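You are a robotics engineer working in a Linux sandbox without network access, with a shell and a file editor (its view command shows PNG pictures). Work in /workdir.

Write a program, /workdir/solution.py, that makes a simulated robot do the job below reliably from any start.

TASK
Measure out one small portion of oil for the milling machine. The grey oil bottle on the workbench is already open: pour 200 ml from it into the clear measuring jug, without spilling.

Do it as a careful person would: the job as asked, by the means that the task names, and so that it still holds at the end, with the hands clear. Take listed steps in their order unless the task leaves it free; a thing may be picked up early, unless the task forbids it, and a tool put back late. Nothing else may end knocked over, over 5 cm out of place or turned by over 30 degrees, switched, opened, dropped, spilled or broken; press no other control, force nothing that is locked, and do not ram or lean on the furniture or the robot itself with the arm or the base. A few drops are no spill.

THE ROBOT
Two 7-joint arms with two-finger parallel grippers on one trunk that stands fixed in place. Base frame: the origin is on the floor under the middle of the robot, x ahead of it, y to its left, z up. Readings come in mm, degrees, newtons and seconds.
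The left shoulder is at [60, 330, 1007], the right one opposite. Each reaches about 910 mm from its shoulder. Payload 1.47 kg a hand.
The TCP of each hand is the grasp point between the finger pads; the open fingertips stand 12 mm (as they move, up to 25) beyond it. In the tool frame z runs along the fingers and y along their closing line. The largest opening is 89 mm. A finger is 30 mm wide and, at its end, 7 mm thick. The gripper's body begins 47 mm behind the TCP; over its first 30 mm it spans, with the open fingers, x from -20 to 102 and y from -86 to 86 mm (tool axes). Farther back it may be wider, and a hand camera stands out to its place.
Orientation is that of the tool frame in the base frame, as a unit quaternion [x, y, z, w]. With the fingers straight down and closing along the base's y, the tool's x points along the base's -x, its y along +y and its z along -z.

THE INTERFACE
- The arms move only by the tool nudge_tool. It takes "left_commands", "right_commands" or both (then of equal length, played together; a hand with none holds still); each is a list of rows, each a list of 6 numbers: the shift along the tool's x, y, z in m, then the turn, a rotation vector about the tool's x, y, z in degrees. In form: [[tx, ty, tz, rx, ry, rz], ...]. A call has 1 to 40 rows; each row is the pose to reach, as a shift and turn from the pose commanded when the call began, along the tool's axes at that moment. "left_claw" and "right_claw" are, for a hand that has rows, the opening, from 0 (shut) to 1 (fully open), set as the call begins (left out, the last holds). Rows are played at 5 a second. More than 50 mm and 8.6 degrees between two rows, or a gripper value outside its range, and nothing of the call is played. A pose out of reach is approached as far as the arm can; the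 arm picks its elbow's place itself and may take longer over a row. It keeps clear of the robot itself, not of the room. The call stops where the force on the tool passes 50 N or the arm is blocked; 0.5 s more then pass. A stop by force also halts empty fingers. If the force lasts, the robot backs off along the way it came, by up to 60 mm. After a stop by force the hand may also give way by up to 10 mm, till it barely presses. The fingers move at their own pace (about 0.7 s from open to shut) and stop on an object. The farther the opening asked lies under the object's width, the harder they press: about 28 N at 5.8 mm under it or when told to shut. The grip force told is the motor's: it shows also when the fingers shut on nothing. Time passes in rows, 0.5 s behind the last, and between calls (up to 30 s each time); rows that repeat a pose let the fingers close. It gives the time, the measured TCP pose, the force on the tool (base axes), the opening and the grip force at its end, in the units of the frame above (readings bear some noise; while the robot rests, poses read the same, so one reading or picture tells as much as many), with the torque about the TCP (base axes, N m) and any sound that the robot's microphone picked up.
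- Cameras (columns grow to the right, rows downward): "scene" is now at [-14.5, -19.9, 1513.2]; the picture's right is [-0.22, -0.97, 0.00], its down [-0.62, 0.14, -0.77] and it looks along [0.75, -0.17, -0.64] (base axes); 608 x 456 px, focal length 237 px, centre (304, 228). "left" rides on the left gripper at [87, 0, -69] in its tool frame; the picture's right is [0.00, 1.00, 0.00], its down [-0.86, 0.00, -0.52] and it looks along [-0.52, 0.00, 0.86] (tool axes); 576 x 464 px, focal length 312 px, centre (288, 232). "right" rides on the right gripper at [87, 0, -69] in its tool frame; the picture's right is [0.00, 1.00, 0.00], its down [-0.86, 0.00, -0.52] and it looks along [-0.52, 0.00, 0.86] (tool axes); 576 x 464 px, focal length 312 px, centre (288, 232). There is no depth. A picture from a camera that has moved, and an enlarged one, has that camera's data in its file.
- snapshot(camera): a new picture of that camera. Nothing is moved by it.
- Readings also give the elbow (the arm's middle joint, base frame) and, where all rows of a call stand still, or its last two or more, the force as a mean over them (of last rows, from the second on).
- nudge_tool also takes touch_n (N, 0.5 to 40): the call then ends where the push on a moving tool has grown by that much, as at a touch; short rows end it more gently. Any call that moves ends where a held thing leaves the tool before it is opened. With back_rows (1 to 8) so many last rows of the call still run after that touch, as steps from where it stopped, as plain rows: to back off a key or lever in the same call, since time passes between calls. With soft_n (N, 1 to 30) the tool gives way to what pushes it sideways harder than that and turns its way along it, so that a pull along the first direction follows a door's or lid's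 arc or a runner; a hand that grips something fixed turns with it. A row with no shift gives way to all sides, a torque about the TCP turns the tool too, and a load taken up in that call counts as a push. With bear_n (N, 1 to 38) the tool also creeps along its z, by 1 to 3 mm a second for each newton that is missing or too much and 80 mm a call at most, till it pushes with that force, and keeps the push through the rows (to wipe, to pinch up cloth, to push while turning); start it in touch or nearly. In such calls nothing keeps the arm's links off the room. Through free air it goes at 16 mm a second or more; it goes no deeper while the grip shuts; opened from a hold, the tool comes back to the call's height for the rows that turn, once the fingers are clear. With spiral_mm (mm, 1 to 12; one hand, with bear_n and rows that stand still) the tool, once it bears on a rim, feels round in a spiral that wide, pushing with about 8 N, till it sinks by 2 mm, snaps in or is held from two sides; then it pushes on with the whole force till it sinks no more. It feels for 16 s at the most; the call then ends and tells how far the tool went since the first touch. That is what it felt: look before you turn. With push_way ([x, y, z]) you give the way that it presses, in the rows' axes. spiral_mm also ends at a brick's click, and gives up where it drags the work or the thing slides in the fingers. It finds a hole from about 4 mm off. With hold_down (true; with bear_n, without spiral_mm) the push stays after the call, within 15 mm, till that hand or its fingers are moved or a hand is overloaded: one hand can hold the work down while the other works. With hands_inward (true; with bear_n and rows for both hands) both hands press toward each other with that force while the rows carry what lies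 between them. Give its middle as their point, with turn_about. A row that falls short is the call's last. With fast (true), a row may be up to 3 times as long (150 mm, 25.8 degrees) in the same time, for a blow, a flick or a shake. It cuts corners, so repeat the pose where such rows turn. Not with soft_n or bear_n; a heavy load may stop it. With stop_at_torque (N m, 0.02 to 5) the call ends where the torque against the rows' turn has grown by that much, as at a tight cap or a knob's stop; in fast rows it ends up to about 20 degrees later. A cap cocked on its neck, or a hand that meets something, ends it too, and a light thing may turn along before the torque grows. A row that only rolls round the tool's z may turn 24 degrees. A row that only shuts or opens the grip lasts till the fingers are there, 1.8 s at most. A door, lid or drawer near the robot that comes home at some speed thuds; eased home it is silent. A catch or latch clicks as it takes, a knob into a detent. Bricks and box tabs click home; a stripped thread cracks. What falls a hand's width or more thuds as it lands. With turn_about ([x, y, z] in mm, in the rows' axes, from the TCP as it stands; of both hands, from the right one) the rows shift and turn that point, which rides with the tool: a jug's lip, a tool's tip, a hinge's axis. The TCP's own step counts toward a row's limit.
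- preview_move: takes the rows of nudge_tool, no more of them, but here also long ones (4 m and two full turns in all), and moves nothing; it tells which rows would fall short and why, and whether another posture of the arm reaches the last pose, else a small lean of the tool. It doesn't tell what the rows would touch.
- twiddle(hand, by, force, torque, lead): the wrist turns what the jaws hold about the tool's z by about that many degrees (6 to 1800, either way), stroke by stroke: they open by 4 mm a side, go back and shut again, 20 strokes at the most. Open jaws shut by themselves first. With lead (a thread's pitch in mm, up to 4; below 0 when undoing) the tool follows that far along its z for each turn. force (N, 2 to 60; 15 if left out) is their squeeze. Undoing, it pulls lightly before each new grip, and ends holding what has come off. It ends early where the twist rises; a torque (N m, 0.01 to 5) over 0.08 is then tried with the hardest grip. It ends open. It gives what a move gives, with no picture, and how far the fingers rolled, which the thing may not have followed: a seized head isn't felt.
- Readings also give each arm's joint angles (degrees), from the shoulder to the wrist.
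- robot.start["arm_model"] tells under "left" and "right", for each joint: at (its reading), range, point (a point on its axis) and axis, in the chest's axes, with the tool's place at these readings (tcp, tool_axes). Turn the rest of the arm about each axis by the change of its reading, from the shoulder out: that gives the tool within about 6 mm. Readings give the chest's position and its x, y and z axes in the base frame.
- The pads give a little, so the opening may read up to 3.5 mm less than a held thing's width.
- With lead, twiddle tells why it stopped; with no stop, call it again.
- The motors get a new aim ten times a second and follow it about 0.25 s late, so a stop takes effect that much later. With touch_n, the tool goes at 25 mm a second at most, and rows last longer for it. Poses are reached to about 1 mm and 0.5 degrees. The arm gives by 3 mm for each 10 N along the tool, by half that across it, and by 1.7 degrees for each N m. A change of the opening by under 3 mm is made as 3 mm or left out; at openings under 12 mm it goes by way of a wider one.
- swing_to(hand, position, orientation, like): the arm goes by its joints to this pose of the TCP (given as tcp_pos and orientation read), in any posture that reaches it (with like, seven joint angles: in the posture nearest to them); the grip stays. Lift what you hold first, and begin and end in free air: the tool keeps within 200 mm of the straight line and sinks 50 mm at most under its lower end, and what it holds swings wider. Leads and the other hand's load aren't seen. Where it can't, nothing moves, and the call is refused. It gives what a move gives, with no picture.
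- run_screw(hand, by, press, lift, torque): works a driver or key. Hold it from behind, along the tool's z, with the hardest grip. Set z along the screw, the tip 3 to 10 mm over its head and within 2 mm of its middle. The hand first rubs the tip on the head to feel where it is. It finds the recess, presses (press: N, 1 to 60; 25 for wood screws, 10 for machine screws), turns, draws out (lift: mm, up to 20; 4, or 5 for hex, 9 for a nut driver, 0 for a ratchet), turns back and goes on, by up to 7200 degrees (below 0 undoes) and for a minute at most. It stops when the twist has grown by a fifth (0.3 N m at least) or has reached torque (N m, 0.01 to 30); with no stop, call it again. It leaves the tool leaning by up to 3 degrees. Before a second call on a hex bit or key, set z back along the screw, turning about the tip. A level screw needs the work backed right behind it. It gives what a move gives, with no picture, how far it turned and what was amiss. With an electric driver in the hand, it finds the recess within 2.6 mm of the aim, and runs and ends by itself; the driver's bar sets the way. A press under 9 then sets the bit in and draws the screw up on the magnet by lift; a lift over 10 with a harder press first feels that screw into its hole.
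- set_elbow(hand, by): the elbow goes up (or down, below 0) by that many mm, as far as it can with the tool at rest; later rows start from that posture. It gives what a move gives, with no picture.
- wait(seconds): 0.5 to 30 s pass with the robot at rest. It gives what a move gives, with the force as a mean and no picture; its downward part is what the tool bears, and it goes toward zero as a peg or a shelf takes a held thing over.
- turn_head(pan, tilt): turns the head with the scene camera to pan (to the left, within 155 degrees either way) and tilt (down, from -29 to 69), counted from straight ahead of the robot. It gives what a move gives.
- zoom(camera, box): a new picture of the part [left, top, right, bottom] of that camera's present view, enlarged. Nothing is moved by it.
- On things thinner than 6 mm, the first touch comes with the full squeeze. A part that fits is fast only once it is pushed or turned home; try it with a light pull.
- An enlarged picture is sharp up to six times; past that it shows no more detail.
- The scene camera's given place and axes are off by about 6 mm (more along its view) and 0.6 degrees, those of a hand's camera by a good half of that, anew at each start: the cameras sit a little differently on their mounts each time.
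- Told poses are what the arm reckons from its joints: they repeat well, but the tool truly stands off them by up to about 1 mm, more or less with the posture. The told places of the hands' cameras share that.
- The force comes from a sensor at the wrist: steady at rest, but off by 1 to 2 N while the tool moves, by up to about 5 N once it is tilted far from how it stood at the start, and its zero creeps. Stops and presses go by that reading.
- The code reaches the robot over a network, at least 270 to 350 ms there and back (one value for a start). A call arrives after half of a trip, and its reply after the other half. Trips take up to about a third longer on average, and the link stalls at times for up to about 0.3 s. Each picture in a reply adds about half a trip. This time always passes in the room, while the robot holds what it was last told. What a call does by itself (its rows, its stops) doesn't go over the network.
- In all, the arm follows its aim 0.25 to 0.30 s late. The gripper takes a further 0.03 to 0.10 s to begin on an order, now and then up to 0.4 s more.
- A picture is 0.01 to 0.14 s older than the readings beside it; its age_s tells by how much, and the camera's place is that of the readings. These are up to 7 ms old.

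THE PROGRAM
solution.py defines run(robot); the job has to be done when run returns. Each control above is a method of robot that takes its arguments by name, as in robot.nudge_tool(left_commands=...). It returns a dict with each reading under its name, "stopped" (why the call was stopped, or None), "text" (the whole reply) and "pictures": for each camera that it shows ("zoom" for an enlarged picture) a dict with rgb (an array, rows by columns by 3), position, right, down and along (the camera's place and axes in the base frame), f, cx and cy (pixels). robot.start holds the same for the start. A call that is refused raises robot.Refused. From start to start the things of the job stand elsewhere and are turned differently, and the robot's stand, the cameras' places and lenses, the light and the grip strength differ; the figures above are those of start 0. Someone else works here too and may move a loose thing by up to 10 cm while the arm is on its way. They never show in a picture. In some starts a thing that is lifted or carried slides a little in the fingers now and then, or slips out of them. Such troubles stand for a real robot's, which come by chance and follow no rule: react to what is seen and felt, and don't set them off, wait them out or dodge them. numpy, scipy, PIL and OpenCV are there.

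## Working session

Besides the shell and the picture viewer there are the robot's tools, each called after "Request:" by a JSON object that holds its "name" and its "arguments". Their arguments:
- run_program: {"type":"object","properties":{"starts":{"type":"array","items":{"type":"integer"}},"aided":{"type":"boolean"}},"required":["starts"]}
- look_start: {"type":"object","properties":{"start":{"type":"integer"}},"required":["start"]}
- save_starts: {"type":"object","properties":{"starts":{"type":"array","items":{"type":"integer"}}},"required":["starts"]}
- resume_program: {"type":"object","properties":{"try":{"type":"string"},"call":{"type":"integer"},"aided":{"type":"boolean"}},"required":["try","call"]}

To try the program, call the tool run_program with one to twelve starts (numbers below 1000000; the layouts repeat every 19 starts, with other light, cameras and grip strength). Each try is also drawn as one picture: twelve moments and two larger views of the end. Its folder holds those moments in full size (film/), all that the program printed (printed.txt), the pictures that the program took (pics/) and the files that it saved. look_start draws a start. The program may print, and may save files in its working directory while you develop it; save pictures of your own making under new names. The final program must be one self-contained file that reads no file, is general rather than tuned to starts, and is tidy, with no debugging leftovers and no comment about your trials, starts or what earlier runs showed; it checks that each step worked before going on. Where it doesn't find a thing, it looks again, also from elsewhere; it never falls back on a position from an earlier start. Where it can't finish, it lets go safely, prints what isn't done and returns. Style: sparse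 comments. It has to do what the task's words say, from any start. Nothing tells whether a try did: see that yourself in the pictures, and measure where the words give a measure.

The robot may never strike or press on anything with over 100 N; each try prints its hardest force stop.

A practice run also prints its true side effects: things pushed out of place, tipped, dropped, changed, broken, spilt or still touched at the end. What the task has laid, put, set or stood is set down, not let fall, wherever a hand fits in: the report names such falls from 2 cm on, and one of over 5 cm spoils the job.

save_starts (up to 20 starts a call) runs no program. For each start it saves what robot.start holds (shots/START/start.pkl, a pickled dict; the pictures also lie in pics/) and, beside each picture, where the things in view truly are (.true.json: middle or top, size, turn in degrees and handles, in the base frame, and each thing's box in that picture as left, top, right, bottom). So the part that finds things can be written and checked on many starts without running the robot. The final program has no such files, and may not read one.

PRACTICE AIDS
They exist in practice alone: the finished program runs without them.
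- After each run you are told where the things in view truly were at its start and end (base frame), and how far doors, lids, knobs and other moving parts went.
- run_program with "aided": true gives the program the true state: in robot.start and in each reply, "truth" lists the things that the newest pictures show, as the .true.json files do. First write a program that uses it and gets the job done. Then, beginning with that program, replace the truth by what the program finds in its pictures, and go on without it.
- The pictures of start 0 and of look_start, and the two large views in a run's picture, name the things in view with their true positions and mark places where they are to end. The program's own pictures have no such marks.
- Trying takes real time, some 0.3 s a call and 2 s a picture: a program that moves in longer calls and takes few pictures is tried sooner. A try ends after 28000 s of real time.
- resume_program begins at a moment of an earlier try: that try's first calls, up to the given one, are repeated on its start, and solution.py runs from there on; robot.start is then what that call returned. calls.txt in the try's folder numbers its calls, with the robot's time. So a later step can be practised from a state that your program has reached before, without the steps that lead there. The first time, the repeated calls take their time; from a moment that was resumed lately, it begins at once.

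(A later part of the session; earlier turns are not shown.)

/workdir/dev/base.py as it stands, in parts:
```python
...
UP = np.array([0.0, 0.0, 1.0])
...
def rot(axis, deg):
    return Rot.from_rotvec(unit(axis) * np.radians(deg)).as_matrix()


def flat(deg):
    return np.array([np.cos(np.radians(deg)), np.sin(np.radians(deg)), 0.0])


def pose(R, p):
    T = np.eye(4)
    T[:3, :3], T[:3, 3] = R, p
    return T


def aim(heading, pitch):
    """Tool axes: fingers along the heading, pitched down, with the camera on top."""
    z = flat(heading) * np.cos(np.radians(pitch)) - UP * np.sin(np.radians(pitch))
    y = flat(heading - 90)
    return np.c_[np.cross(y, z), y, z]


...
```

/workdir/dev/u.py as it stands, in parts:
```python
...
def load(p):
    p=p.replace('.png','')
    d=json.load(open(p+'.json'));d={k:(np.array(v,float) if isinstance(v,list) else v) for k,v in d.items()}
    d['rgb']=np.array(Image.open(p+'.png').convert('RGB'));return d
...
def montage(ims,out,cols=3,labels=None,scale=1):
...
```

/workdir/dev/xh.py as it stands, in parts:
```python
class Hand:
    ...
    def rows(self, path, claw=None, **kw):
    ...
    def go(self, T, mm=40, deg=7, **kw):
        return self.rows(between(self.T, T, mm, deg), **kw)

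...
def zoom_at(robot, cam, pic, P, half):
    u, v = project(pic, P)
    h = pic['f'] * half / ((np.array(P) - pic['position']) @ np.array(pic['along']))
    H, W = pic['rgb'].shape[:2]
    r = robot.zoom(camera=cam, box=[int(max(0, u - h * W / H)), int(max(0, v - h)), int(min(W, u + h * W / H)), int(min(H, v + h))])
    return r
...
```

Request:
{"name": "run_program", "arguments": {"starts": [1], "aided": true}}

```text
start 1: the program crashed; ended at 37 s after 17 calls; force stops 0; side effects: none; picture: runs/004_start1/film.png
truly, at the start (base frame, mm): way oil bottle middle [561.0, -144.0, 991.0], turned -43.0 degrees; measuring jug middle [698.0, 104.0, 954.0], turned -91.0 degrees
truly, at the end (base frame, mm): way oil bottle middle [705.0, 272.0, 1028.0], turned -25.0 degrees; measuring jug middle [698.0, 104.0, 954.0], turned -91.0 degrees; microfibre cloth middle [700.0, 319.0, 883.0], its own corners [[536.0, 488.0, 884.0], [534.0, 165.0, 883.0], [854.0, 155.0, 883.0], [859.0, 479.0, 883.0]], 100% lying open; oil spray can middle [800.0, -130.0, 964.0], turned -90.0 degrees; spray button middle [800.0, -130.0, 1051.0], slid to -0.0 (shut 0.0, open 4.0); job card middle [600.0, -300.0, 881.0], turned -90.0 degrees; left workbench drawer middle [717.0, 29.0, 757.0], slid to 0.0 (shut 0.0, open 465.0); lid middle [850.0, 0.0, 891.0], turned -90.0 degrees; rubber stamp middle [780.0, -330.0, 919.0], turned -90.0 degrees; funnel middle [1030.0, 130.0, 942.0], turned -90.0 degrees
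truly, parts that move: spray button slides from 0 (shut) to 4 (open) mm: -0 at the start, -0 to -0 on the way, -0 at the end; left workbench drawer slides from 0 (shut) to 465 (open) mm: 0 at the start, 0 to 0 on the way, 0 at the end
le', 'centre': [561.0, -145.0, 1020.0], 'size': [117.0, 58.0, 223.0], 'yaw': -43.0, 'tilt': 0, 'foot_top_z': [908.0, 1132.0]}, {'name': 'measuring jug', 'centre': [698.0, 104.0, 954.0], 'size': [173.0, 120.0, 145.0], 'yaw': -91.0, 'tilt': 2, 'foot_top_z': [878.0, 1030.0], 'handles': [[698.0, 23.0, 958.0]]}, {'name': 'job card', 'centre': [600.0, -300.0, 881.0], 'size': [127.0, 76.0, 2.0], 'yaw': -90.0, 'tilt': 0, 'foot_top_z': [880.0, 882.0]}, {'name': 'spray button', 'centre': [800.0, -130.0, 1051.0], 'handles': [[800.0, -130.0, 1057.0]], 'moves': 'slides', 'axis': [0.0, 0.0, -1.0], 'now': -0.0, 'shut_open': [0.0, 4.0]}, {'name': 'oil spray can', 'centre': [800.0, -130.0, 964.0], 'size': [52.0, 52.0, 168.0], 'yaw': -90.0, 'tilt': 0, 'foot_top_z': [880.0, 1048.0]}, {'name': 'rubber stamp', 'centre': [780.0, -330.0, 919.0], 'size': [62.0, 32.0, 78.0], 'yaw': -90.0, 'tilt': 0, 'foot_top_z': [880.0, 958.0], 'handles': [[780.0, -330.0, 941.0]]}, {'name': 'left workbench drawer', 'centre': [717.0, 29.0, 757.0], 'handles': [[516.0, 29.0, 778.0]], 'moves': 'slides', 'axis': [-1.0, 0.0, 0.0], 'now': 0.0, 'shut_open': [0.0, 465.0]}, {'name': 'lid', 'centre': [850.0, 0.0, 891.0], 'size': [40.0, 40.0, 22.0], 'yaw': -90.0, 'tilt': 0, 'foot_top_z': [880.0, 902.0]}, {'name': 'deburring stone', 'centre': [610.0, -490.0, 892.0], 'size': [100.0, 50.0, 25.0], 'yaw': 0.0, 'tilt': 0, 'foot_top_z': [880.0, 905.0]}]
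rows left 25.0 [0.6 0.1] [ 39.4   5.5   5.8 118.5   6.9 -19.1  -6.6] None [185.6] [-0.2, -0.8, -7.7] [0.14, 0.07, 0.06] 57.2 27.7 []
rows left 29.6 [0.2 0.2] [ -1.6  10.6 -15.6 105.2 -81.  -41.7  68.3] None [87.] [-0.8, -0.6, -7.8] [0.12, 0.07, 0.09] 57.2 27.8 []
rows left 31.8 [0.6 0.2] [ -0.1  21.5 -14.7 122.3 -52.6 -52.2  33.5] None [83.9] [-0.6, -1.0, -7.6] [0.14, 0.1, 0.12] 57.2 27.9 []
posture [   3.7  -16.4   16.8  140.   126.1   38.8 -133.5] 176.1072954987104 41.02728428216224
swing right 34.7 [0.5 0.4] [   4.   -16.4   16.6  139.9  125.7   38.5 -133.1] None
rows right 36.5 [0.7 0.1] [   2.9   -0.8   18.6  138.5  138.    44.8 -152.6] None [85.2] [-0.3, 0.0, 0.0] [0.0, 0.0, -0.03] 88.8 0.1 []
Traceback (most recent call last):
  File "solution.py", line 208, in run
    rp = r['pictures']['right']
         ~~~~~~~~~~~~~^^^^^^^^^
KeyError: 'right'
```

```bash
cd /workdir; cut -c1-260 runs/004_start1/printed.txt | grep -v '^right_\|^chest\|^head' | head -70; cat runs/004_start1/calls.txt; ls runs/004_start1/pics; python3 -c "
import sys;sys.path.insert(0,'dev')
from u import *
import glob
montage(sorted(glob.glob('runs/004_start1/pics/*zoom.png')),'pics/a.png',scale=1.5)"
```

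```text
posture [  1.  -50.2 -17.5 143.1  30.5  38.  -52.9] 303.4680602101066 37.926415771971364
swing right 2.6 [0.7 0.3] [  1.2 -50.2 -17.8 143.   30.   38.1 -52.3] None
posture [ 38.  -12.2   5.3 143.7  -0.4 -26.6   1.5] 149.0569381927013 37.3237970770482
swing left 6.4 [0.7 0.1] [ 39.  -12.1   4.3 143.7   0.  -26.6   1.1] None
{'stopped': None, 'text': 'every row is in reach', 'every row is in reach': '', 'truth': [{'name': 'way oil bottle', 'centre': [561.0, -144.0, 991.0], 'size': [117.0, 58.0, 223.0], 'yaw': -43.0, 'tilt': 0, 'foot_top_z': [880.0, 1103.0]}, {'name': 'measuring ju
rows left 9.9 [0.9 0.1] [ 38.2  11.8   6.3 149.    2.  -55.9  -2. ] None [98.3] [-0.2, -0.9, -0.7] [0.0, -0.08, 0.05] 88.8 0.0 []
time: 9.9
left_tcp_pos: [462.3, -52.2, 995.4]
left_orientation: [0.738, -0.29, 0.567, 0.223]
left_wrist_force: [-0.2, -0.9, -0.7]
left_moment: [0.0, -0.08, 0.05]
left_grip_width: 88.8
left_finger_force: 0.0
left_joint angles: [38.2, 11.8, 6.3, 149.0, 2.0, -55.9, -2.0]
left_elbow: [144.2, 257.0, 1283.0]
left joints allow a turn about the tool's z of: [180.0, -300.0]
rows left 12.4 [0.5 0. ] [ 38.8  25.8   6.1 125.3   2.7 -46.1  -4.1] None [98.7] [0.1, -0.7, -0.2] [0.03, -0.03, 0.01] 88.8 0.1 []
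rows left 14.8 [0.4 0. ] [ 38.9  25.8   6.1 125.4   2.8 -46.2  -4.1] None [98.3] [-0.5, -0.8, 0.3] [0.02, -0.04, 0.15] 57.2 28.5 []
time: 17.7
left_tcp_pos: [543.3, -127.5, 995.4]
left_orientation: [0.738, -0.29, 0.567, 0.223]
left_wrist_force: [-0.4, -0.7, -0.1]
left_mean force: [-0.14, -0.8, -0.17]
left_moment: [0.07, -0.02, 0.15]
left_grip_width: 57.2
left_finger_force: 28.3
left_joint angles: [38.9, 25.8, 6.1, 125.4, 2.8, -46.2, -4.1]
left_elbow: [192.0, 216.1, 1248.1]
rows left 19.3 [0.6 0.2] [ 38.8  21.5   6.2 125.5   3.2 -41.8  -4.2] None [124.5] [-0.2, -0.7, -7.7] [0.13, 0.07, 0.04] 57.2 27.2 []
time: 22.2
left_tcp_pos: [543.5, -127.8, 1024.4]
left_orientation: [0.739, -0.291, 0.565, 0.222]
left_wrist_force: [-0.2, -0.8, -8.0]
left_mean force: [-0.27, -0.69, -7.87]
left_moment: [0.11, 0.05, 0.04]
left_grip_width: 57.2
left_finger_force: 28.3
left_joint angles: [38.8, 21.5, 6.2, 125.5, 3.2, -41.8, -4.2]
left_elbow: [177.8, 228.2, 1260.0]
rows left 25.0 [0.6 0.1] [ 39.4   5.5   5.8 118.5   6.9 -19.1  -6.6] None [185.6] [-0.2, -0.8, -7.7] [0.14, 0.07, 0.06] 57.2 27.7 []
rows left 29.6 [0.2 0.2] [ -1.6  10.6 -15.6 105.2 -81.  -41.7  68.3] None [87.] [-0.8, -0.6, -7.8] [0.12, 0.07, 0.09] 57.2 27.8 []
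rows left 31.8 [0.6 0.2] [ -0.1  21.5 -14.7 122.3 -52.6 -52.2  33.5] None [83.9] [-0.6, -1.0, -7.6] [0.14, 0.1, 0.12] 57.2 27.9 []
posture [   3.7  -16.4   16.8  140.   126.1   38.8 -133.5] 176.1072954987104 41.02728428216224
swing right 34.7 [0.5 0.4] [   4.   -16.4   16.6  139.9  125.7   38.5 -133.1] None
rows right 36.5 [0.7 0.1] [   2.9   -0.8   18.6  138.5  138.    44.8 -152.6] None [85.2] [-0.3, 0.0, 0.0] [0.0, 0.0, -0.03] 88.8 0.1 []
Traceback (most recent call last):
  File "solution.py", line 208, in run
    rp = r['pictures']['right']
         ~~~~~~~~~~~~~^^^^^^^^^
KeyError: 'right'
1 2.6 s swing_to
2 6.4 s swing_to
3 6.8 s snapshot
4 7.3 s zoom
5 7.8 s zoom
6 8.3 s preview_move
7 9.9 s nudge_tool
8 12.4 s nudge_tool
9 14.8 s nudge_tool
10 17.7 s wait
11 19.3 s nudge_tool
12 22.2 s wait
13 25.0 s nudge_tool
14 29.6 s nudge_tool
15 31.8 s nudge_tool
16 34.7 s swing_to
17 36.5 s nudge_tool
000_left.json
000_left.png
000_right.json
000_right.png
000_scene.json
000_scene.png
004_scene.json
004_scene.png
005_zoom.json
005_zoom.png
006_zoom.json
006_zoom.png
```

View /workdir/pics/a.png

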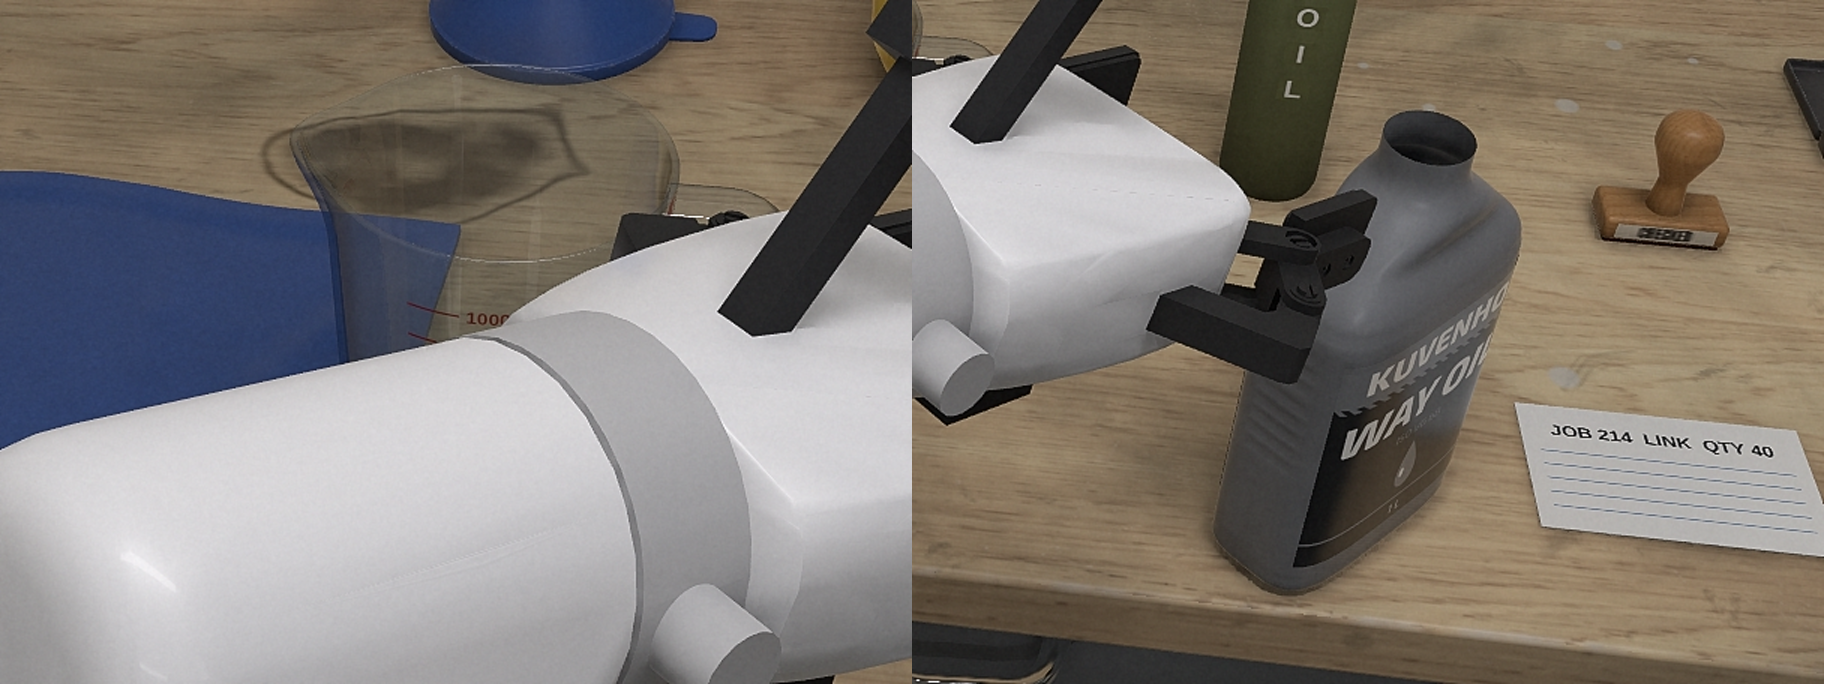

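View /workdir/runs/004_start1/film.png

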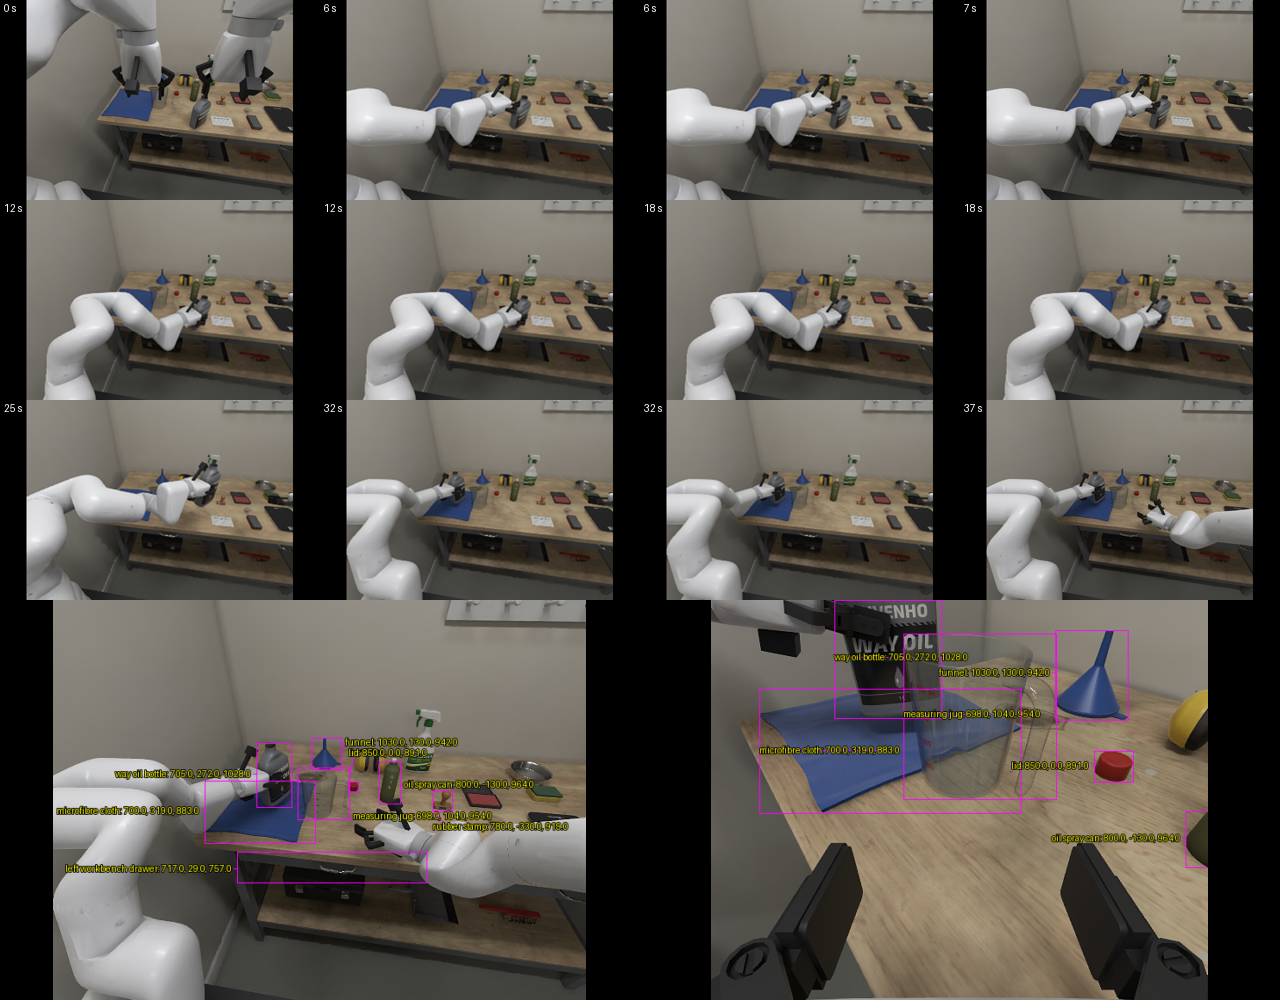

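```bash
cd /workdir; cat > dev/x3.py <<'E'

def run(robot):
    np.set_printoptions(precision=1, suppress=True, linewidth=190)
    print(robot.start.keys())
    b = np.array([561., -144, 880]); yaw = -43
    j = np.array([698, 128, 880.])
    L, R = Hand(robot, 'left'), Hand(robot, 'right')
    G = pose(aim(yaw, 15), b + [0, 0, 115] - 24 * flat(yaw))
    B = np.linalg.inv(G) @ pose(rot(UP, yaw), b)
    def tool(head, tilt, lip):
        Rb = rot(UP, head) @ rot([1, 0, 0], tilt)
        return pose(Rb, lip - Rb @ [0, -16, 223]) @ np.linalg.inv(B)
    sc = robot.snapshot(camera='scene')['pictures']['scene']
    zoom_at(robot, 'scene', sc, j + [0, 0, 75], 120)
    r = R.go(pose(aim(40, 10), j + [-210, -130, 90]))
    rp = robot.snapshot(camera='right')['pictures']['right']
    zoom_at(robot, 'right', rp, j + [0, 0, 75], 110)
    L.rows([tool(-25, t, j + [0, 130 - 110 * t / 45, 260 - 40 * t / 45]) for t in np.linspace(0, 45, 19)[1:]])
    for t in range(48, 88, 3):
        r = L.rows([tool(-25, x, j + [0, 20, 220 - (x - 45) * 0.8]) for x in (t - 2, t - 1, t)])
        print('tilt', t, [x for x in r.get('truth') if x['name'] in ('way oil bottle', 'measuring jug')])
        r = robot.wait(seconds=1); print(r['left_mean force'], r['left_moment'], [l for l in r['text'].split('\n') if not l.startswith(('left', 'right', 'chest', 'head'))])
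        if t > 60: zoom_at(robot, 'right', rp, j + [0, 0, 95], 120)
    zoom_at(robot, 'scene', sc, j + [0, 60, 150], 200)
    L.rows([tool(-25, x, j + [0, 20, 220 - (x - 45) * 0.8]) for x in np.linspace(87, 45, 10)])
    r = robot.wait(seconds=3); print(r['text'])
    zoom_at(robot, 'right', rp, j + [0, 0, 75], 110)
    zoom_at(robot, 'scene', sc, j + [0, 0, 75], 120)
E
cat dev/base.py dev/xh.py dev/x3.py > solution.py
```

```text
(no output)
```

Request:
{"name": "resume_program", "arguments": {"try": "004_start1", "call": 17, "aided": true}}

```text
start 1: the program ran to its end; ended at 105 s after 48 calls; force stops 0; side effects: way oil tipped; spilled 6 ml, which were soaked up; picture: runs/005_start1/film.png
truly, at the start (base frame, mm): way oil bottle middle [561.0, -144.0, 991.0], turned -43.0 degrees; measuring jug middle [698.0, 104.0, 954.0], turned -91.0 degrees
truly, at the end (base frame, mm): way oil bottle middle [736.0, 230.0, 1032.0], turned -26.0 degrees; measuring jug middle [698.0, 105.0, 953.0], turned -90.0 degrees; microfibre cloth middle [700.0, 319.0, 883.0], its own corners [[536.0, 488.0, 884.0], [534.0, 165.0, 883.0], [854.0, 155.0, 883.0], [859.0, 479.0, 883.0]], 100% lying open; lid middle [850.0, 0.0, 891.0], turned -90.0 degrees; left workbench drawer middle [717.0, 29.0, 757.0], slid to 0.0 (shut 0.0, open 465.0); job card middle [600.0, -300.0, 881.0], turned -90.0 degrees; oil spray can middle [800.0, -130.0, 964.0], turned -90.0 degrees; spray button middle [800.0, -130.0, 1051.0], slid to -0.0 (shut 0.0, open 4.0); funnel middle [1030.0, 130.0, 942.0], turned -90.0 degrees; rubber stamp middle [780.0, -330.0, 919.0], turned -90.0 degrees; ear defenders middle [1050.0, -70.0, 921.0], turned -90.0 degrees
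truly, parts that move: spray button slides from 0 (shut) to 4 (open) mm: -0 at the start, -0 to -0 on the way, -0 at the end; left workbench drawer slides from 0 (shut) to 465 (open) mm: 0 at the start, 0 to 0 on the way, 0 at the end
58.  -58.3] None [80.9] [-0.7, -0.7, -7.4] [-0.08, 0.26, 0.05] 57.2 27.8 []
tilt 81 [{'name': 'way oil bottle', 'centre': [746.0, 250.0, 1069.0], 'size': [117.0, 58.0, 223.0], 'yaw': -25.0, 'tilt': 81, 'foot_top_z': [1023.0, 1115.0]}, {'name': 'measuring jug', 'centre': [698.0, 104.0, 954.0], 'size': [173.0, 120.0, 145.0], 'yaw': -91.0, 'tilt': 2, 'foot_top_z': [878.0, 1030.0], 'handles': [[698.0, 23.0, 958.0]]}]
[-0.77, -0.69, -7.34] [-0.09, 0.24, 0.07] ['time: 87.9']
rows left 89.9 [0.4 0.4] [ 33.   29.3 -36.9 122.  -12.1 -58.3 -61. ] None [83.3] [-0.6, -0.9, -7.4] [-0.06, 0.19, 0.09] 57.2 28.1 []
tilt 84 [{'name': 'way oil bottle', 'centre': [746.0, 250.0, 1073.0], 'size': [117.0, 58.0, 223.0], 'yaw': -25.0, 'tilt': 84, 'foot_top_z': [1033.0, 1114.0]}, {'name': 'measuring jug', 'centre': [698.0, 104.0, 954.0], 'size': [173.0, 120.0, 145.0], 'yaw': -90.0, 'tilt': 2, 'foot_top_z': [878.0, 1029.0], 'handles': [[698.0, 23.0, 958.0]]}]
[-0.69, -0.98, -6.92] [-0.06, 0.19, 0.12] ['time: 91.7']
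rows left 93.7 [0.4 0.2] [ 33.7  29.8 -37.6 121.8 -11.4 -59.1 -63.5] None [82.5] [-0.9, -1.1, -6.3] [-0.04, 0.19, 0.11] 57.2 27.9 []
tilt 87 [{'name': 'way oil bottle', 'centre': [746.0, 250.0, 1077.0], 'size': [117.0, 58.0, 223.0], 'yaw': -25.0, 'tilt': 87, 'foot_top_z': [1042.0, 1112.0]}, {'name': 'measuring jug', 'centre': [698.0, 104.0, 953.0], 'size': [173.0, 120.0, 145.0], 'yaw': -90.0, 'tilt': 2, 'foot_top_z': [878.0, 1029.0], 'handles': [[698.0, 24.0, 958.0]]}]
[-0.91, -1.12, -5.91] [-0.03, 0.19, 0.13] ['time: 95.5']
rows left 99.6 [0.5 0.3] [ 22.5  25.  -24.1 124.5 -19.8 -51.2 -26. ] None [80.6] [-1.2, -0.5, -5.0] [-0.06, 0.2, 0.08] 57.2 27.5 []
time: 103.4
left_tcp_pos: [713.3, 237.8, 1034.8]
left_orientation: [0.665, -0.387, 0.615, -0.174]
left_wrist_force: [-1.0, -1.4, -5.2]
left_mean force: [-0.92, -1.31, -5.18]
left_moment: [-0.05, 0.21, 0.19]
left_grip_width: 57.2
left_finger_force: 28.0
left_joint angles: [22.3, 24.8, -24.0, 124.5, -20.2, -50.8, -25.5]
left_elbow: [222.0, 287.0, 1252.9]
right_tcp_pos: [487.8, -2.3, 970.2]
right_orientation: [0.72, 0.262, 0.604, -0.221]
right_wrist_force: [-0.2, 0.3, 0.2]
right_mean force: [-0.27, 0.29, 0.18]
right_moment: [-0.03, 0.01, -0.06]
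right_grip_width: 88.8
right_finger_force: 0.1
right_joint angles: [9.7, -4.6, 26.8, 144.7, 174.0, 40.8, -173.9]
right_elbow: [78.9, -302.9, 1302.9]
chest position: [0.2, -0.1, 1007.1]
chest axes: [[1.0, 0.0, -0.0001], [0.0, 1.0, 0.0], [0.0001, 0.0, 1.0]]
head pan, tilt: [8.0, 38.7]
```

```bash
cd /workdir; grep -A1 '^tilt' runs/005_start1/printed.txt | cut -c1-100; ls runs/005_start1/pics; python3 -c "
import sys;sys.path.insert(0,'dev')
from u import *
import glob
f=sorted(glob.glob('runs/005_start1/pics/*zoom.png'))
montage(f[:2]+f[-7:],'pics/a.png')"
```

```text
tilt 48 [{'name': 'way oil bottle', 'centre': [738.0, 233.0, 1034.0], 'size': [117.0, 58.0, 223.0], 
[-1.19, -1.01, -7.97] [-0.09, 0.13, 0.13] ['time: 47.8']
--
tilt 51 [{'name': 'way oil bottle', 'centre': [740.0, 235.0, 1037.0], 'size': [117.0, 58.0, 223.0], 
[-0.87, -1.03, -7.78] [-0.09, 0.2, 0.11] ['time: 51.3']
--
tilt 54 [{'name': 'way oil bottle', 'centre': [740.0, 238.0, 1040.0], 'size': [117.0, 58.0, 223.0], 
[-0.74, -1.1, -7.55] [-0.09, 0.22, 0.12] ['time: 54.5']
--
tilt 57 [{'name': 'way oil bottle', 'centre': [741.0, 240.0, 1042.0], 'size': [117.0, 58.0, 223.0], 
[-0.7, -1.37, -7.8] [-0.1, 0.19, 0.17] ['time: 57.8']
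--
tilt 60 [{'name': 'way oil bottle', 'centre': [742.0, 242.0, 1046.0], 'size': [117.0, 58.0, 223.0], 
[-0.83, -1.07, -7.28] [-0.1, 0.27, 0.15] ['time: 61.1']
--
tilt 63 [{'name': 'way oil bottle', 'centre': [744.0, 244.0, 1049.0], 'size': [117.0, 58.0, 223.0], 
[-1.11, -0.96, -7.65] [-0.12, 0.21, 0.11] ['time: 64.4']
--
tilt 66 [{'name': 'way oil bottle', 'centre': [744.0, 246.0, 1052.0], 'size': [117.0, 58.0, 223.0], 
[-1.03, -1.2, -7.3] [-0.09, 0.29, 0.16] ['time: 68.2']
--
tilt 69 [{'name': 'way oil bottle', 'centre': [745.0, 248.0, 1056.0], 'size': [117.0, 58.0, 223.0], 
[-1.02, -0.97, -7.69] [-0.12, 0.22, 0.12] ['time: 72.7']
--
tilt 72 [{'name': 'way oil bottle', 'centre': [745.0, 249.0, 1059.0], 'size': [117.0, 58.0, 223.0], 
[-0.68, -0.94, -7.56] [-0.13, 0.25, 0.1] ['time: 76.5']
--
tilt 75 [{'name': 'way oil bottle', 'centre': [746.0, 249.0, 1062.0], 'size': [117.0, 58.0, 223.0], 
[-1.09, -1.2, -7.6] [-0.12, 0.23, 0.15] ['time: 80.3']
--
tilt 78 [{'name': 'way oil bottle', 'centre': [746.0, 250.0, 1065.0], 'size': [117.0, 58.0, 223.0], 
[-0.98, -1.35, -7.32] [-0.1, 0.28, 0.16] ['time: 84.1']
--
tilt 81 [{'name': 'way oil bottle', 'centre': [746.0, 250.0, 1069.0], 'size': [117.0, 58.0, 223.0], 
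[-0.77, -0.69, -7.34] [-0.09, 0.24, 0.07] ['time: 87.9']
--
tilt 84 [{'name': 'way oil bottle', 'centre': [746.0, 250.0, 1073.0], 'size': [117.0, 58.0, 223.0], 
[-0.69, -0.98, -6.92] [-0.06, 0.19, 0.12] ['time: 91.7']
--
tilt 87 [{'name': 'way oil bottle', 'centre': [746.0, 250.0, 1077.0], 'size': [117.0, 58.0, 223.0], 
[-0.91, -1.12, -5.91] [-0.03, 0.19, 0.13] ['time: 95.5']
024_scene.json
024_scene.png
025_zoom.json
025_zoom.png
027_right.json
027_right.png
028_zoom.json
028_zoom.png
046_zoom.json
046_zoom.png
049_zoom.json
049_zoom.png
053_zoom.json
053_zoom.png
057_zoom.json
057_zoom.png
060_zoom.json
060_zoom.png
064_zoom.json
064_zoom.png
068_zoom.json
068_zoom.png
071_zoom.json
071_zoom.png
075_zoom.json
075_zoom.png
076_zoom.json
076_zoom.png
080_zoom.json
080_zoom.png
081_zoom.json
081_zoom.png
```

View /workdir/pics/a.png

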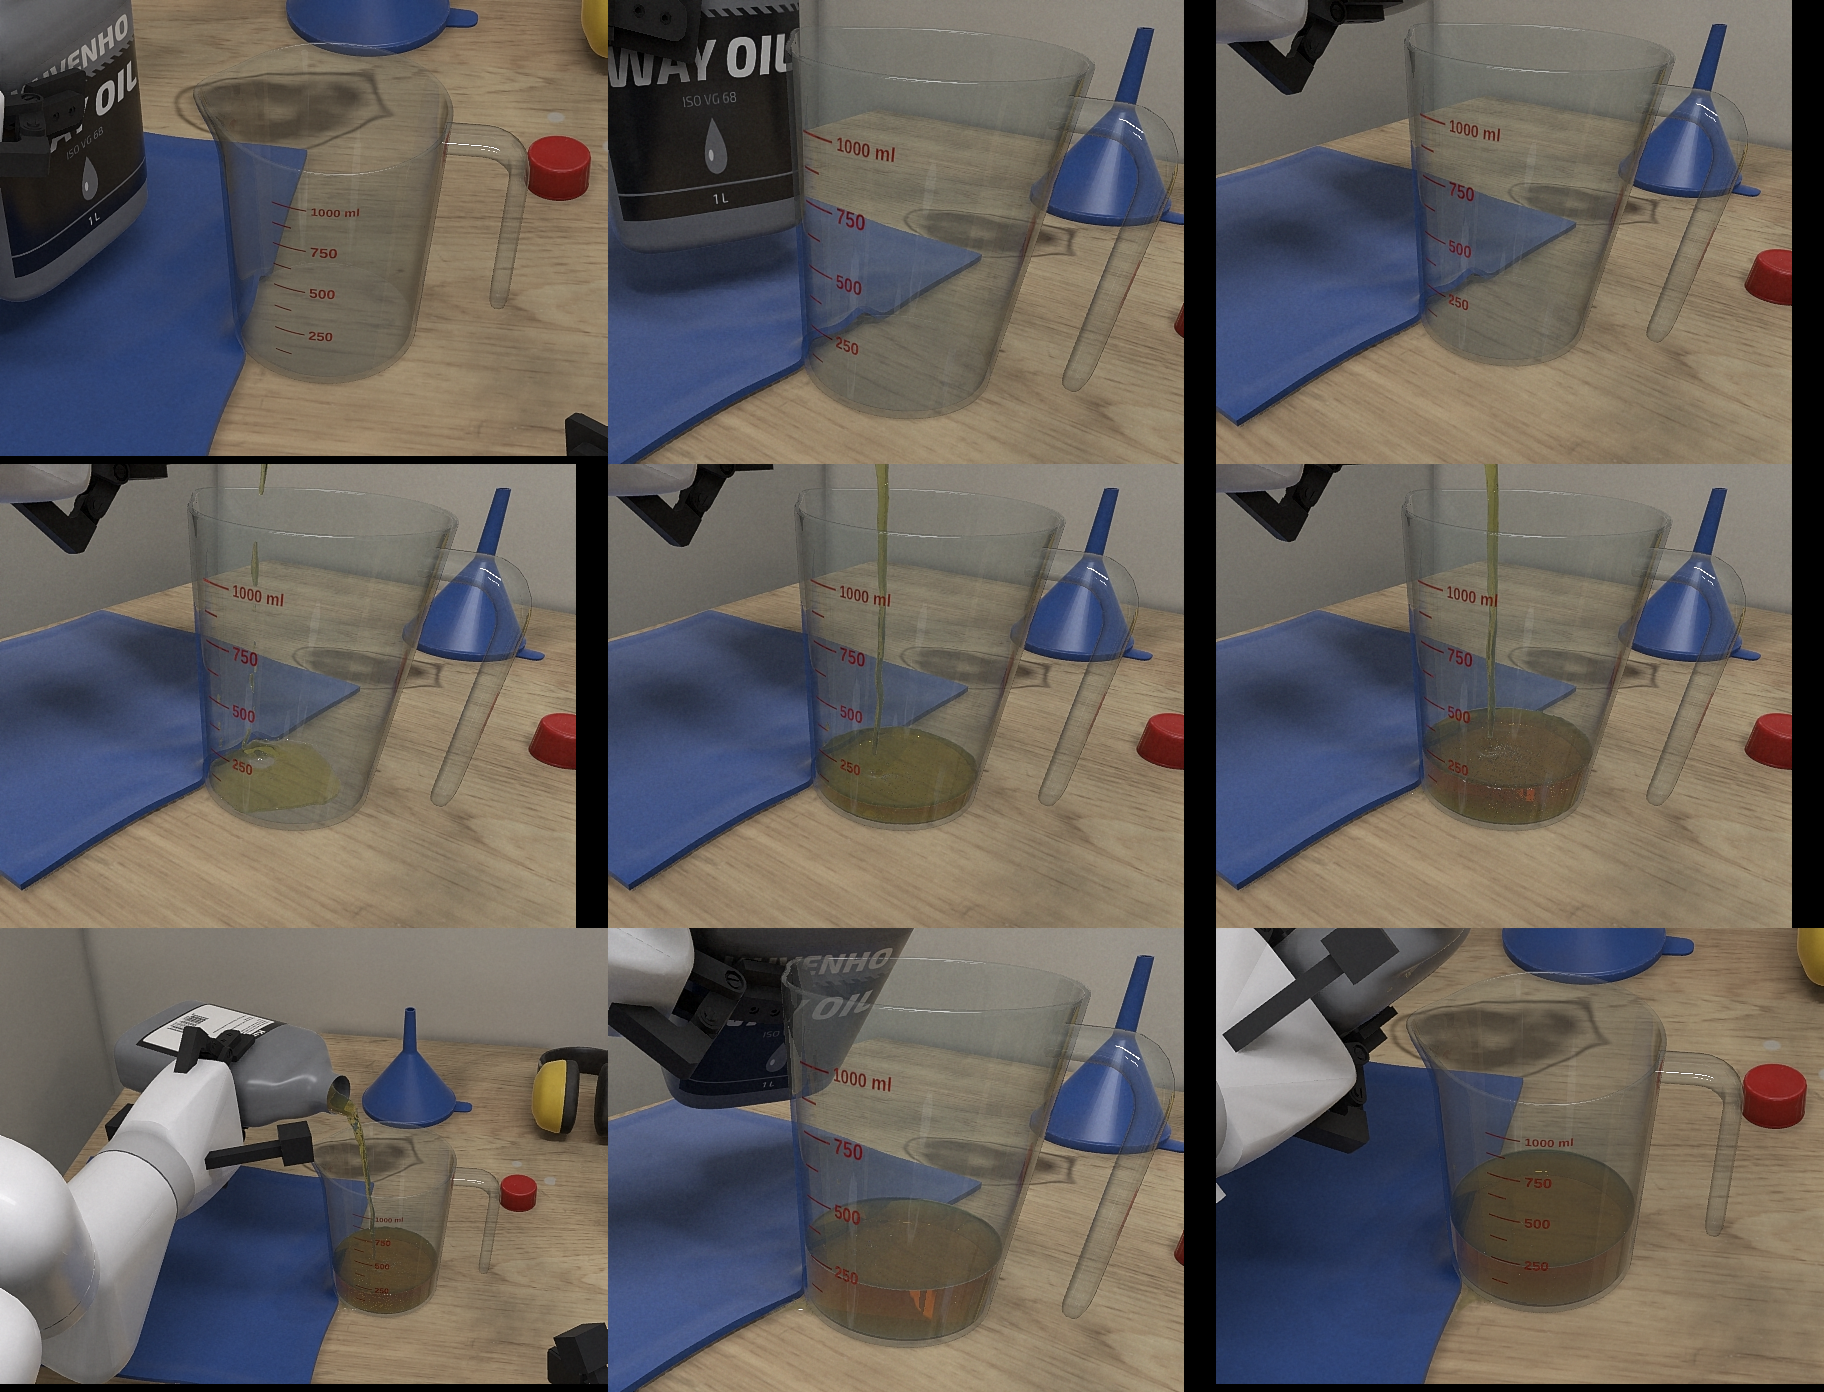

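```bash
cd /workdir; python3 -c "
import sys;sys.path.insert(0,'dev')
from u import *
d='runs/005_start1/pics/'
c=lambda n,b,s: cv2.resize(load(d+n)['rgb'][b[1]:b[3],b[0]:b[2]],None,fx=s,fy=s,interpolation=cv2.INTER_CUBIC)
montage([c('071_zoom',(160,220,400,400),2.5),c('075_zoom',(160,220,400,400),2.5),c('080_zoom',(150,250,410,430),2.3),c('076_zoom',(280,120,480,270),3),c('076_zoom',(280,260,480,410),3),c('081_zoom',(200,260,460,420),2.3)],'pics/a.png')"
```

```text
(no output)
```

View /workdir/pics/a.png

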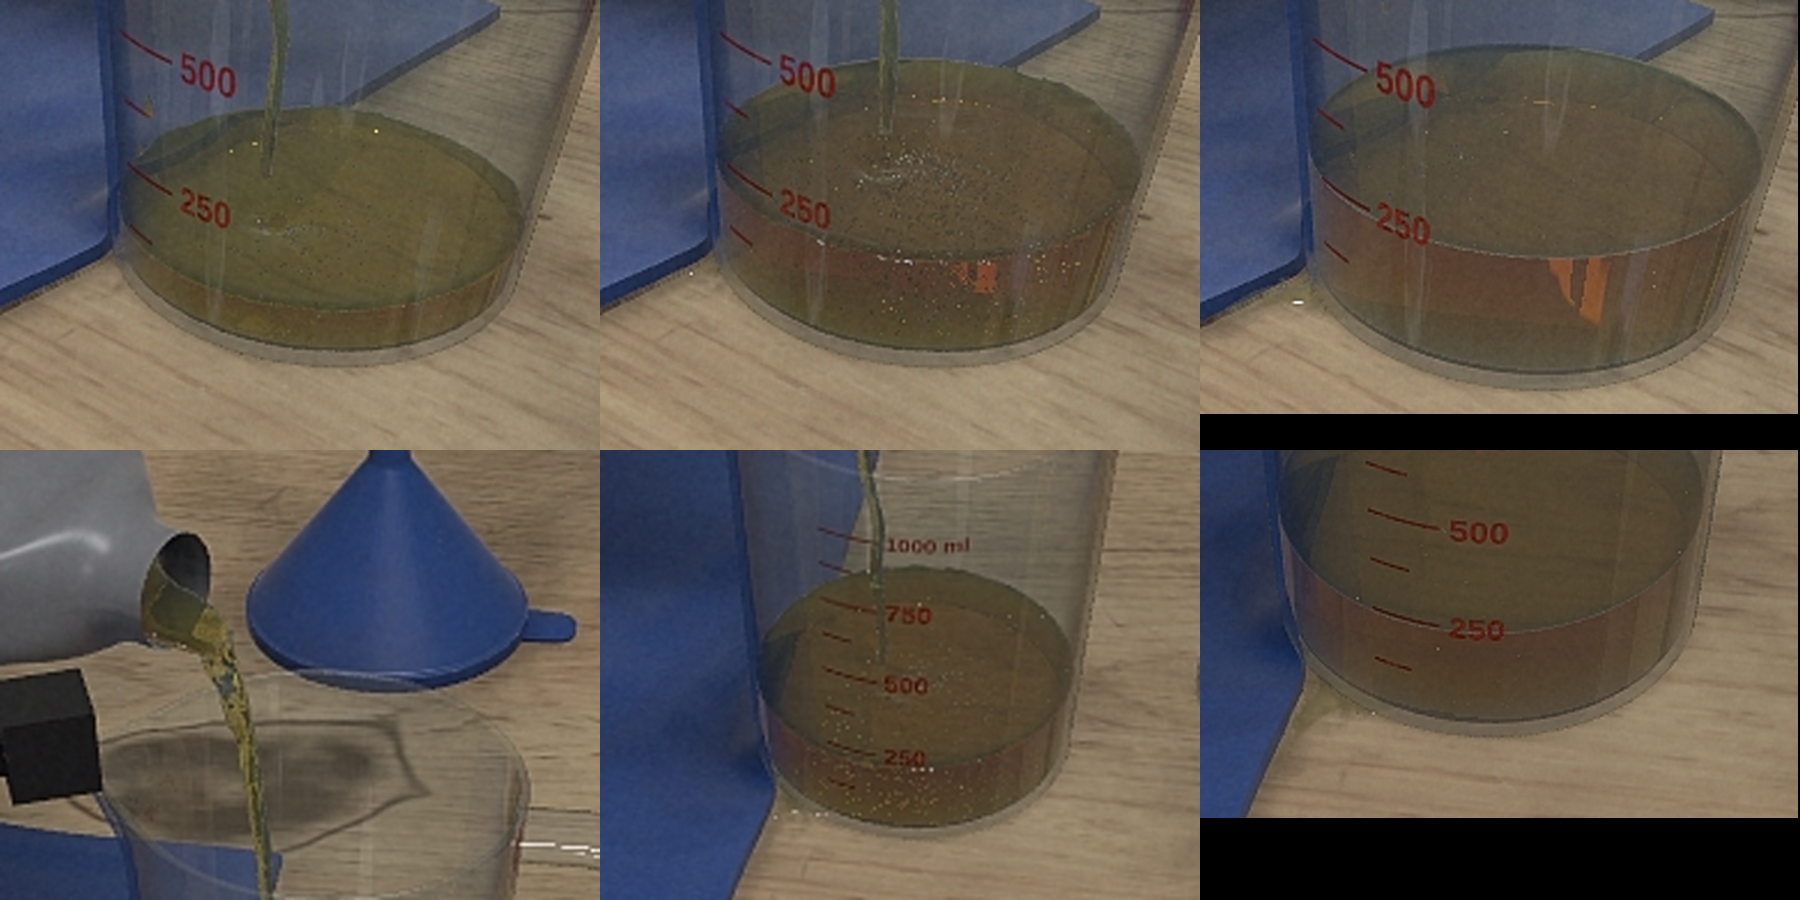

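```bash
cd /workdir; cat > dev/x4.py <<'E'

def run(robot):
    np.set_printoptions(precision=1, suppress=True, linewidth=190)
    b = np.array([561., -144, 880]); yaw = -43
    j = np.array([698, 128, 880.])
    L, R = Hand(robot, 'left'), Hand(robot, 'right')
    G = pose(aim(yaw, 15), b + [0, 0, 115] - 24 * flat(yaw))
    B = np.linalg.inv(G) @ pose(rot(UP, yaw), b)
    def tool(head, tilt, lip):
        Rb = rot(UP, head) @ rot([1, 0, 0], tilt)
        return pose(Rb, lip - Rb @ [0, -16, 223]) @ np.linalg.inv(B)
    sc = robot.snapshot(camera='scene')['pictures']['scene']
    r = R.go(pose(aim(40, -5), j + [-230, -150, 110]))
    rp = robot.snapshot(camera='right')['pictures']['right']
    lip = lambda t: j + [-4, -10, 230 - (t - 45) * 1.45]
    L.rows([tool(-25, t, lip(45) + np.array([0, 130, 30]) * (1 - t / 45)) for t in np.linspace(0, 45, 19)[1:]])
    L.rows([tool(-25, t, lip(t)) for t in np.linspace(45, 76, 19)[1:]])
    for t in np.arange(77, 85.1, 1.0):
        r = L.rows([tool(-25, t, lip(t))])
        print('tilt', t)
        zoom_at(robot, 'right', rp, j + [0, 10, 160], 60)
        zoom_at(robot, 'scene', sc, j + [0, 10, 90], 140)
    L.rows([tool(-25, t, lip(t)) for t in np.linspace(85, 60, 6)[1:]])
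    zoom_at(robot, 'right', rp, j + [0, 10, 190], 60)
    zoom_at(robot, 'scene', sc, j + [0, 10, 90], 140)
    r = robot.wait(seconds=3)
    zoom_at(robot, 'right', rp, j + [0, 10, 190], 60)
    zoom_at(robot, 'scene', sc, j + [0, 10, 90], 140)
E
cat dev/base.py dev/xh.py dev/x4.py > solution.py
```

```text
(no output)
```

Request:
{"name": "resume_program", "arguments": {"try": "004_start1", "call": 17, "aided": true}}

```text
start 1: the program ran to its end; ended at 75 s after 38 calls; force stops 0; side effects: way oil tipped; picture: runs/006_start1/film.png
truly, at the start (base frame, mm): way oil bottle middle [561.0, -144.0, 991.0], turned -43.0 degrees; measuring jug middle [698.0, 104.0, 954.0], turned -91.0 degrees
truly, at the end (base frame, mm): way oil bottle middle [739.0, 213.0, 1046.0], turned -26.0 degrees; measuring jug middle [698.0, 103.0, 954.0], turned -91.0 degrees; microfibre cloth middle [701.0, 319.0, 883.0], its own corners [[536.0, 488.0, 884.0], [535.0, 164.0, 883.0], [854.0, 155.0, 883.0], [859.0, 479.0, 883.0]], 100% lying open; lid middle [850.0, 0.0, 891.0], turned -90.0 degrees; job card middle [600.0, -300.0, 881.0], turned -90.0 degrees; left workbench drawer middle [717.0, 29.0, 757.0], slid to 0.0 (shut 0.0, open 465.0); oil spray can middle [800.0, -130.0, 964.0], turned -90.0 degrees; funnel middle [1030.0, 130.0, 942.0], turned -90.0 degrees; ear defenders middle [1050.0, -70.0, 921.0], turned -90.0 degrees; rubber stamp middle [780.0, -330.0, 919.0], turned -90.0 degrees
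truly, parts that move: left workbench drawer slides from 0 (shut) to 465 (open) mm: 0 at the start, 0 to 0 on the way, 0 at the end
rows right 38.4 [0.8 0.1] [   9.8   -6.6   25.6  156.4  175.2   65.9 -174.8] None [69.5] [-0.5, 0.0, 0.2] [0.0, 0.02, -0.02] 88.8 0.1 []
rows left 43.3 [0.8 0.1] [ 26.2  22.8 -22.7 125.3 -14.2 -48.1 -29.5] None [90.3] [-0.2, -0.6, -8.3] [-0.05, 0.18, 0.14] 57.2 27.9 []
rows left 47.8 [0.7 0.1] [ 35.3  29.5 -34.1 123.4  -7.8 -56.7 -56.6] None [70.9] [-0.7, -0.7, -7.1] [-0.09, 0.34, 0.08] 57.2 27.9 []
rows left 48.9 [0.6 0.3] [ 35.5  29.7 -34.3 123.2  -7.6 -56.9 -57.3] None [70.8] [-1.0, -0.7, -8.0] [-0.13, 0.17, 0.08] 57.2 28.0 []
tilt 77.0
rows left 50.9 [0.7 0.2] [ 35.7  30.1 -34.6 123.1  -7.3 -57.5 -58.3] None [69.3] [-0.8, -1.3, -8.1] [-0.12, 0.17, 0.16] 57.2 27.6 []
tilt 78.0
rows left 53.0 [0.8 0.2] [ 36.   30.3 -34.9 123.   -7.1 -57.7 -59. ] None [69.] [-0.8, -1.4, -7.6] [-0.09, 0.23, 0.17] 57.2 27.3 []
tilt 79.0
rows left 55.0 [1.  0.2] [ 36.2  30.4 -35.2 122.9  -7.  -57.8 -59.9] None [69.4] [-0.8, -1.1, -7.4] [-0.09, 0.25, 0.12] 57.2 28.0 []
tilt 80.0
rows left 57.0 [0.6 0.2] [ 36.4  30.5 -35.5 123.2  -7.  -58.1 -60.7] None [68.1] [-1.2, -1.2, -7.3] [-0.08, 0.26, 0.15] 57.2 28.1 []
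tilt 81.0
rows left 59.1 [0.4 0.3] [ 36.7  30.7 -35.8 123.1  -6.8 -58.4 -61.5] None [67.9] [-1.2, -1.1, -7.2] [-0.07, 0.24, 0.14] 57.2 28.6 []
tilt 82.0
rows left 61.3 [0.4 0.1] [ 36.9  31.2 -36.  122.8  -6.4 -58.9 -62.4] None [66.4] [-1.1, -1.4, -7.3] [-0.07, 0.19, 0.17] 57.2 27.9 []
tilt 83.0
rows left 64.0 [0.3 0.1] [ 37.1  31.4 -36.3 122.7  -6.2 -59.2 -63.2] None [66.2] [-1.2, -1.3, -6.9] [-0.06, 0.17, 0.18] 57.2 27.0 []
tilt 84.0
rows left 66.1 [0.5 0.2] [ 37.3  31.8 -36.6 122.6  -6.  -59.6 -64. ] None [64.8] [-1.0, -1.2, -6.3] [-0.04, 0.2, 0.14] 57.2 27.8 []
tilt 85.0
rows left 68.9 [1.2 0.3] [ 31.2  26.  -28.8 124.4 -10.7 -52.  -43. ] None [80.4] [-1.1, -0.9, -6.3] [-0.12, 0.2, 0.11] 57.2 27.6 []
```

```bash
cd /workdir; python3 -c "
import sys;sys.path.insert(0,'dev')
from u import *
import glob
f=sorted(glob.glob('runs/006_start1/pics/*zoom.png'))
montage(f[2:],'pics/a.png',4,scale=0.75)"
```

```text
(no output)
```

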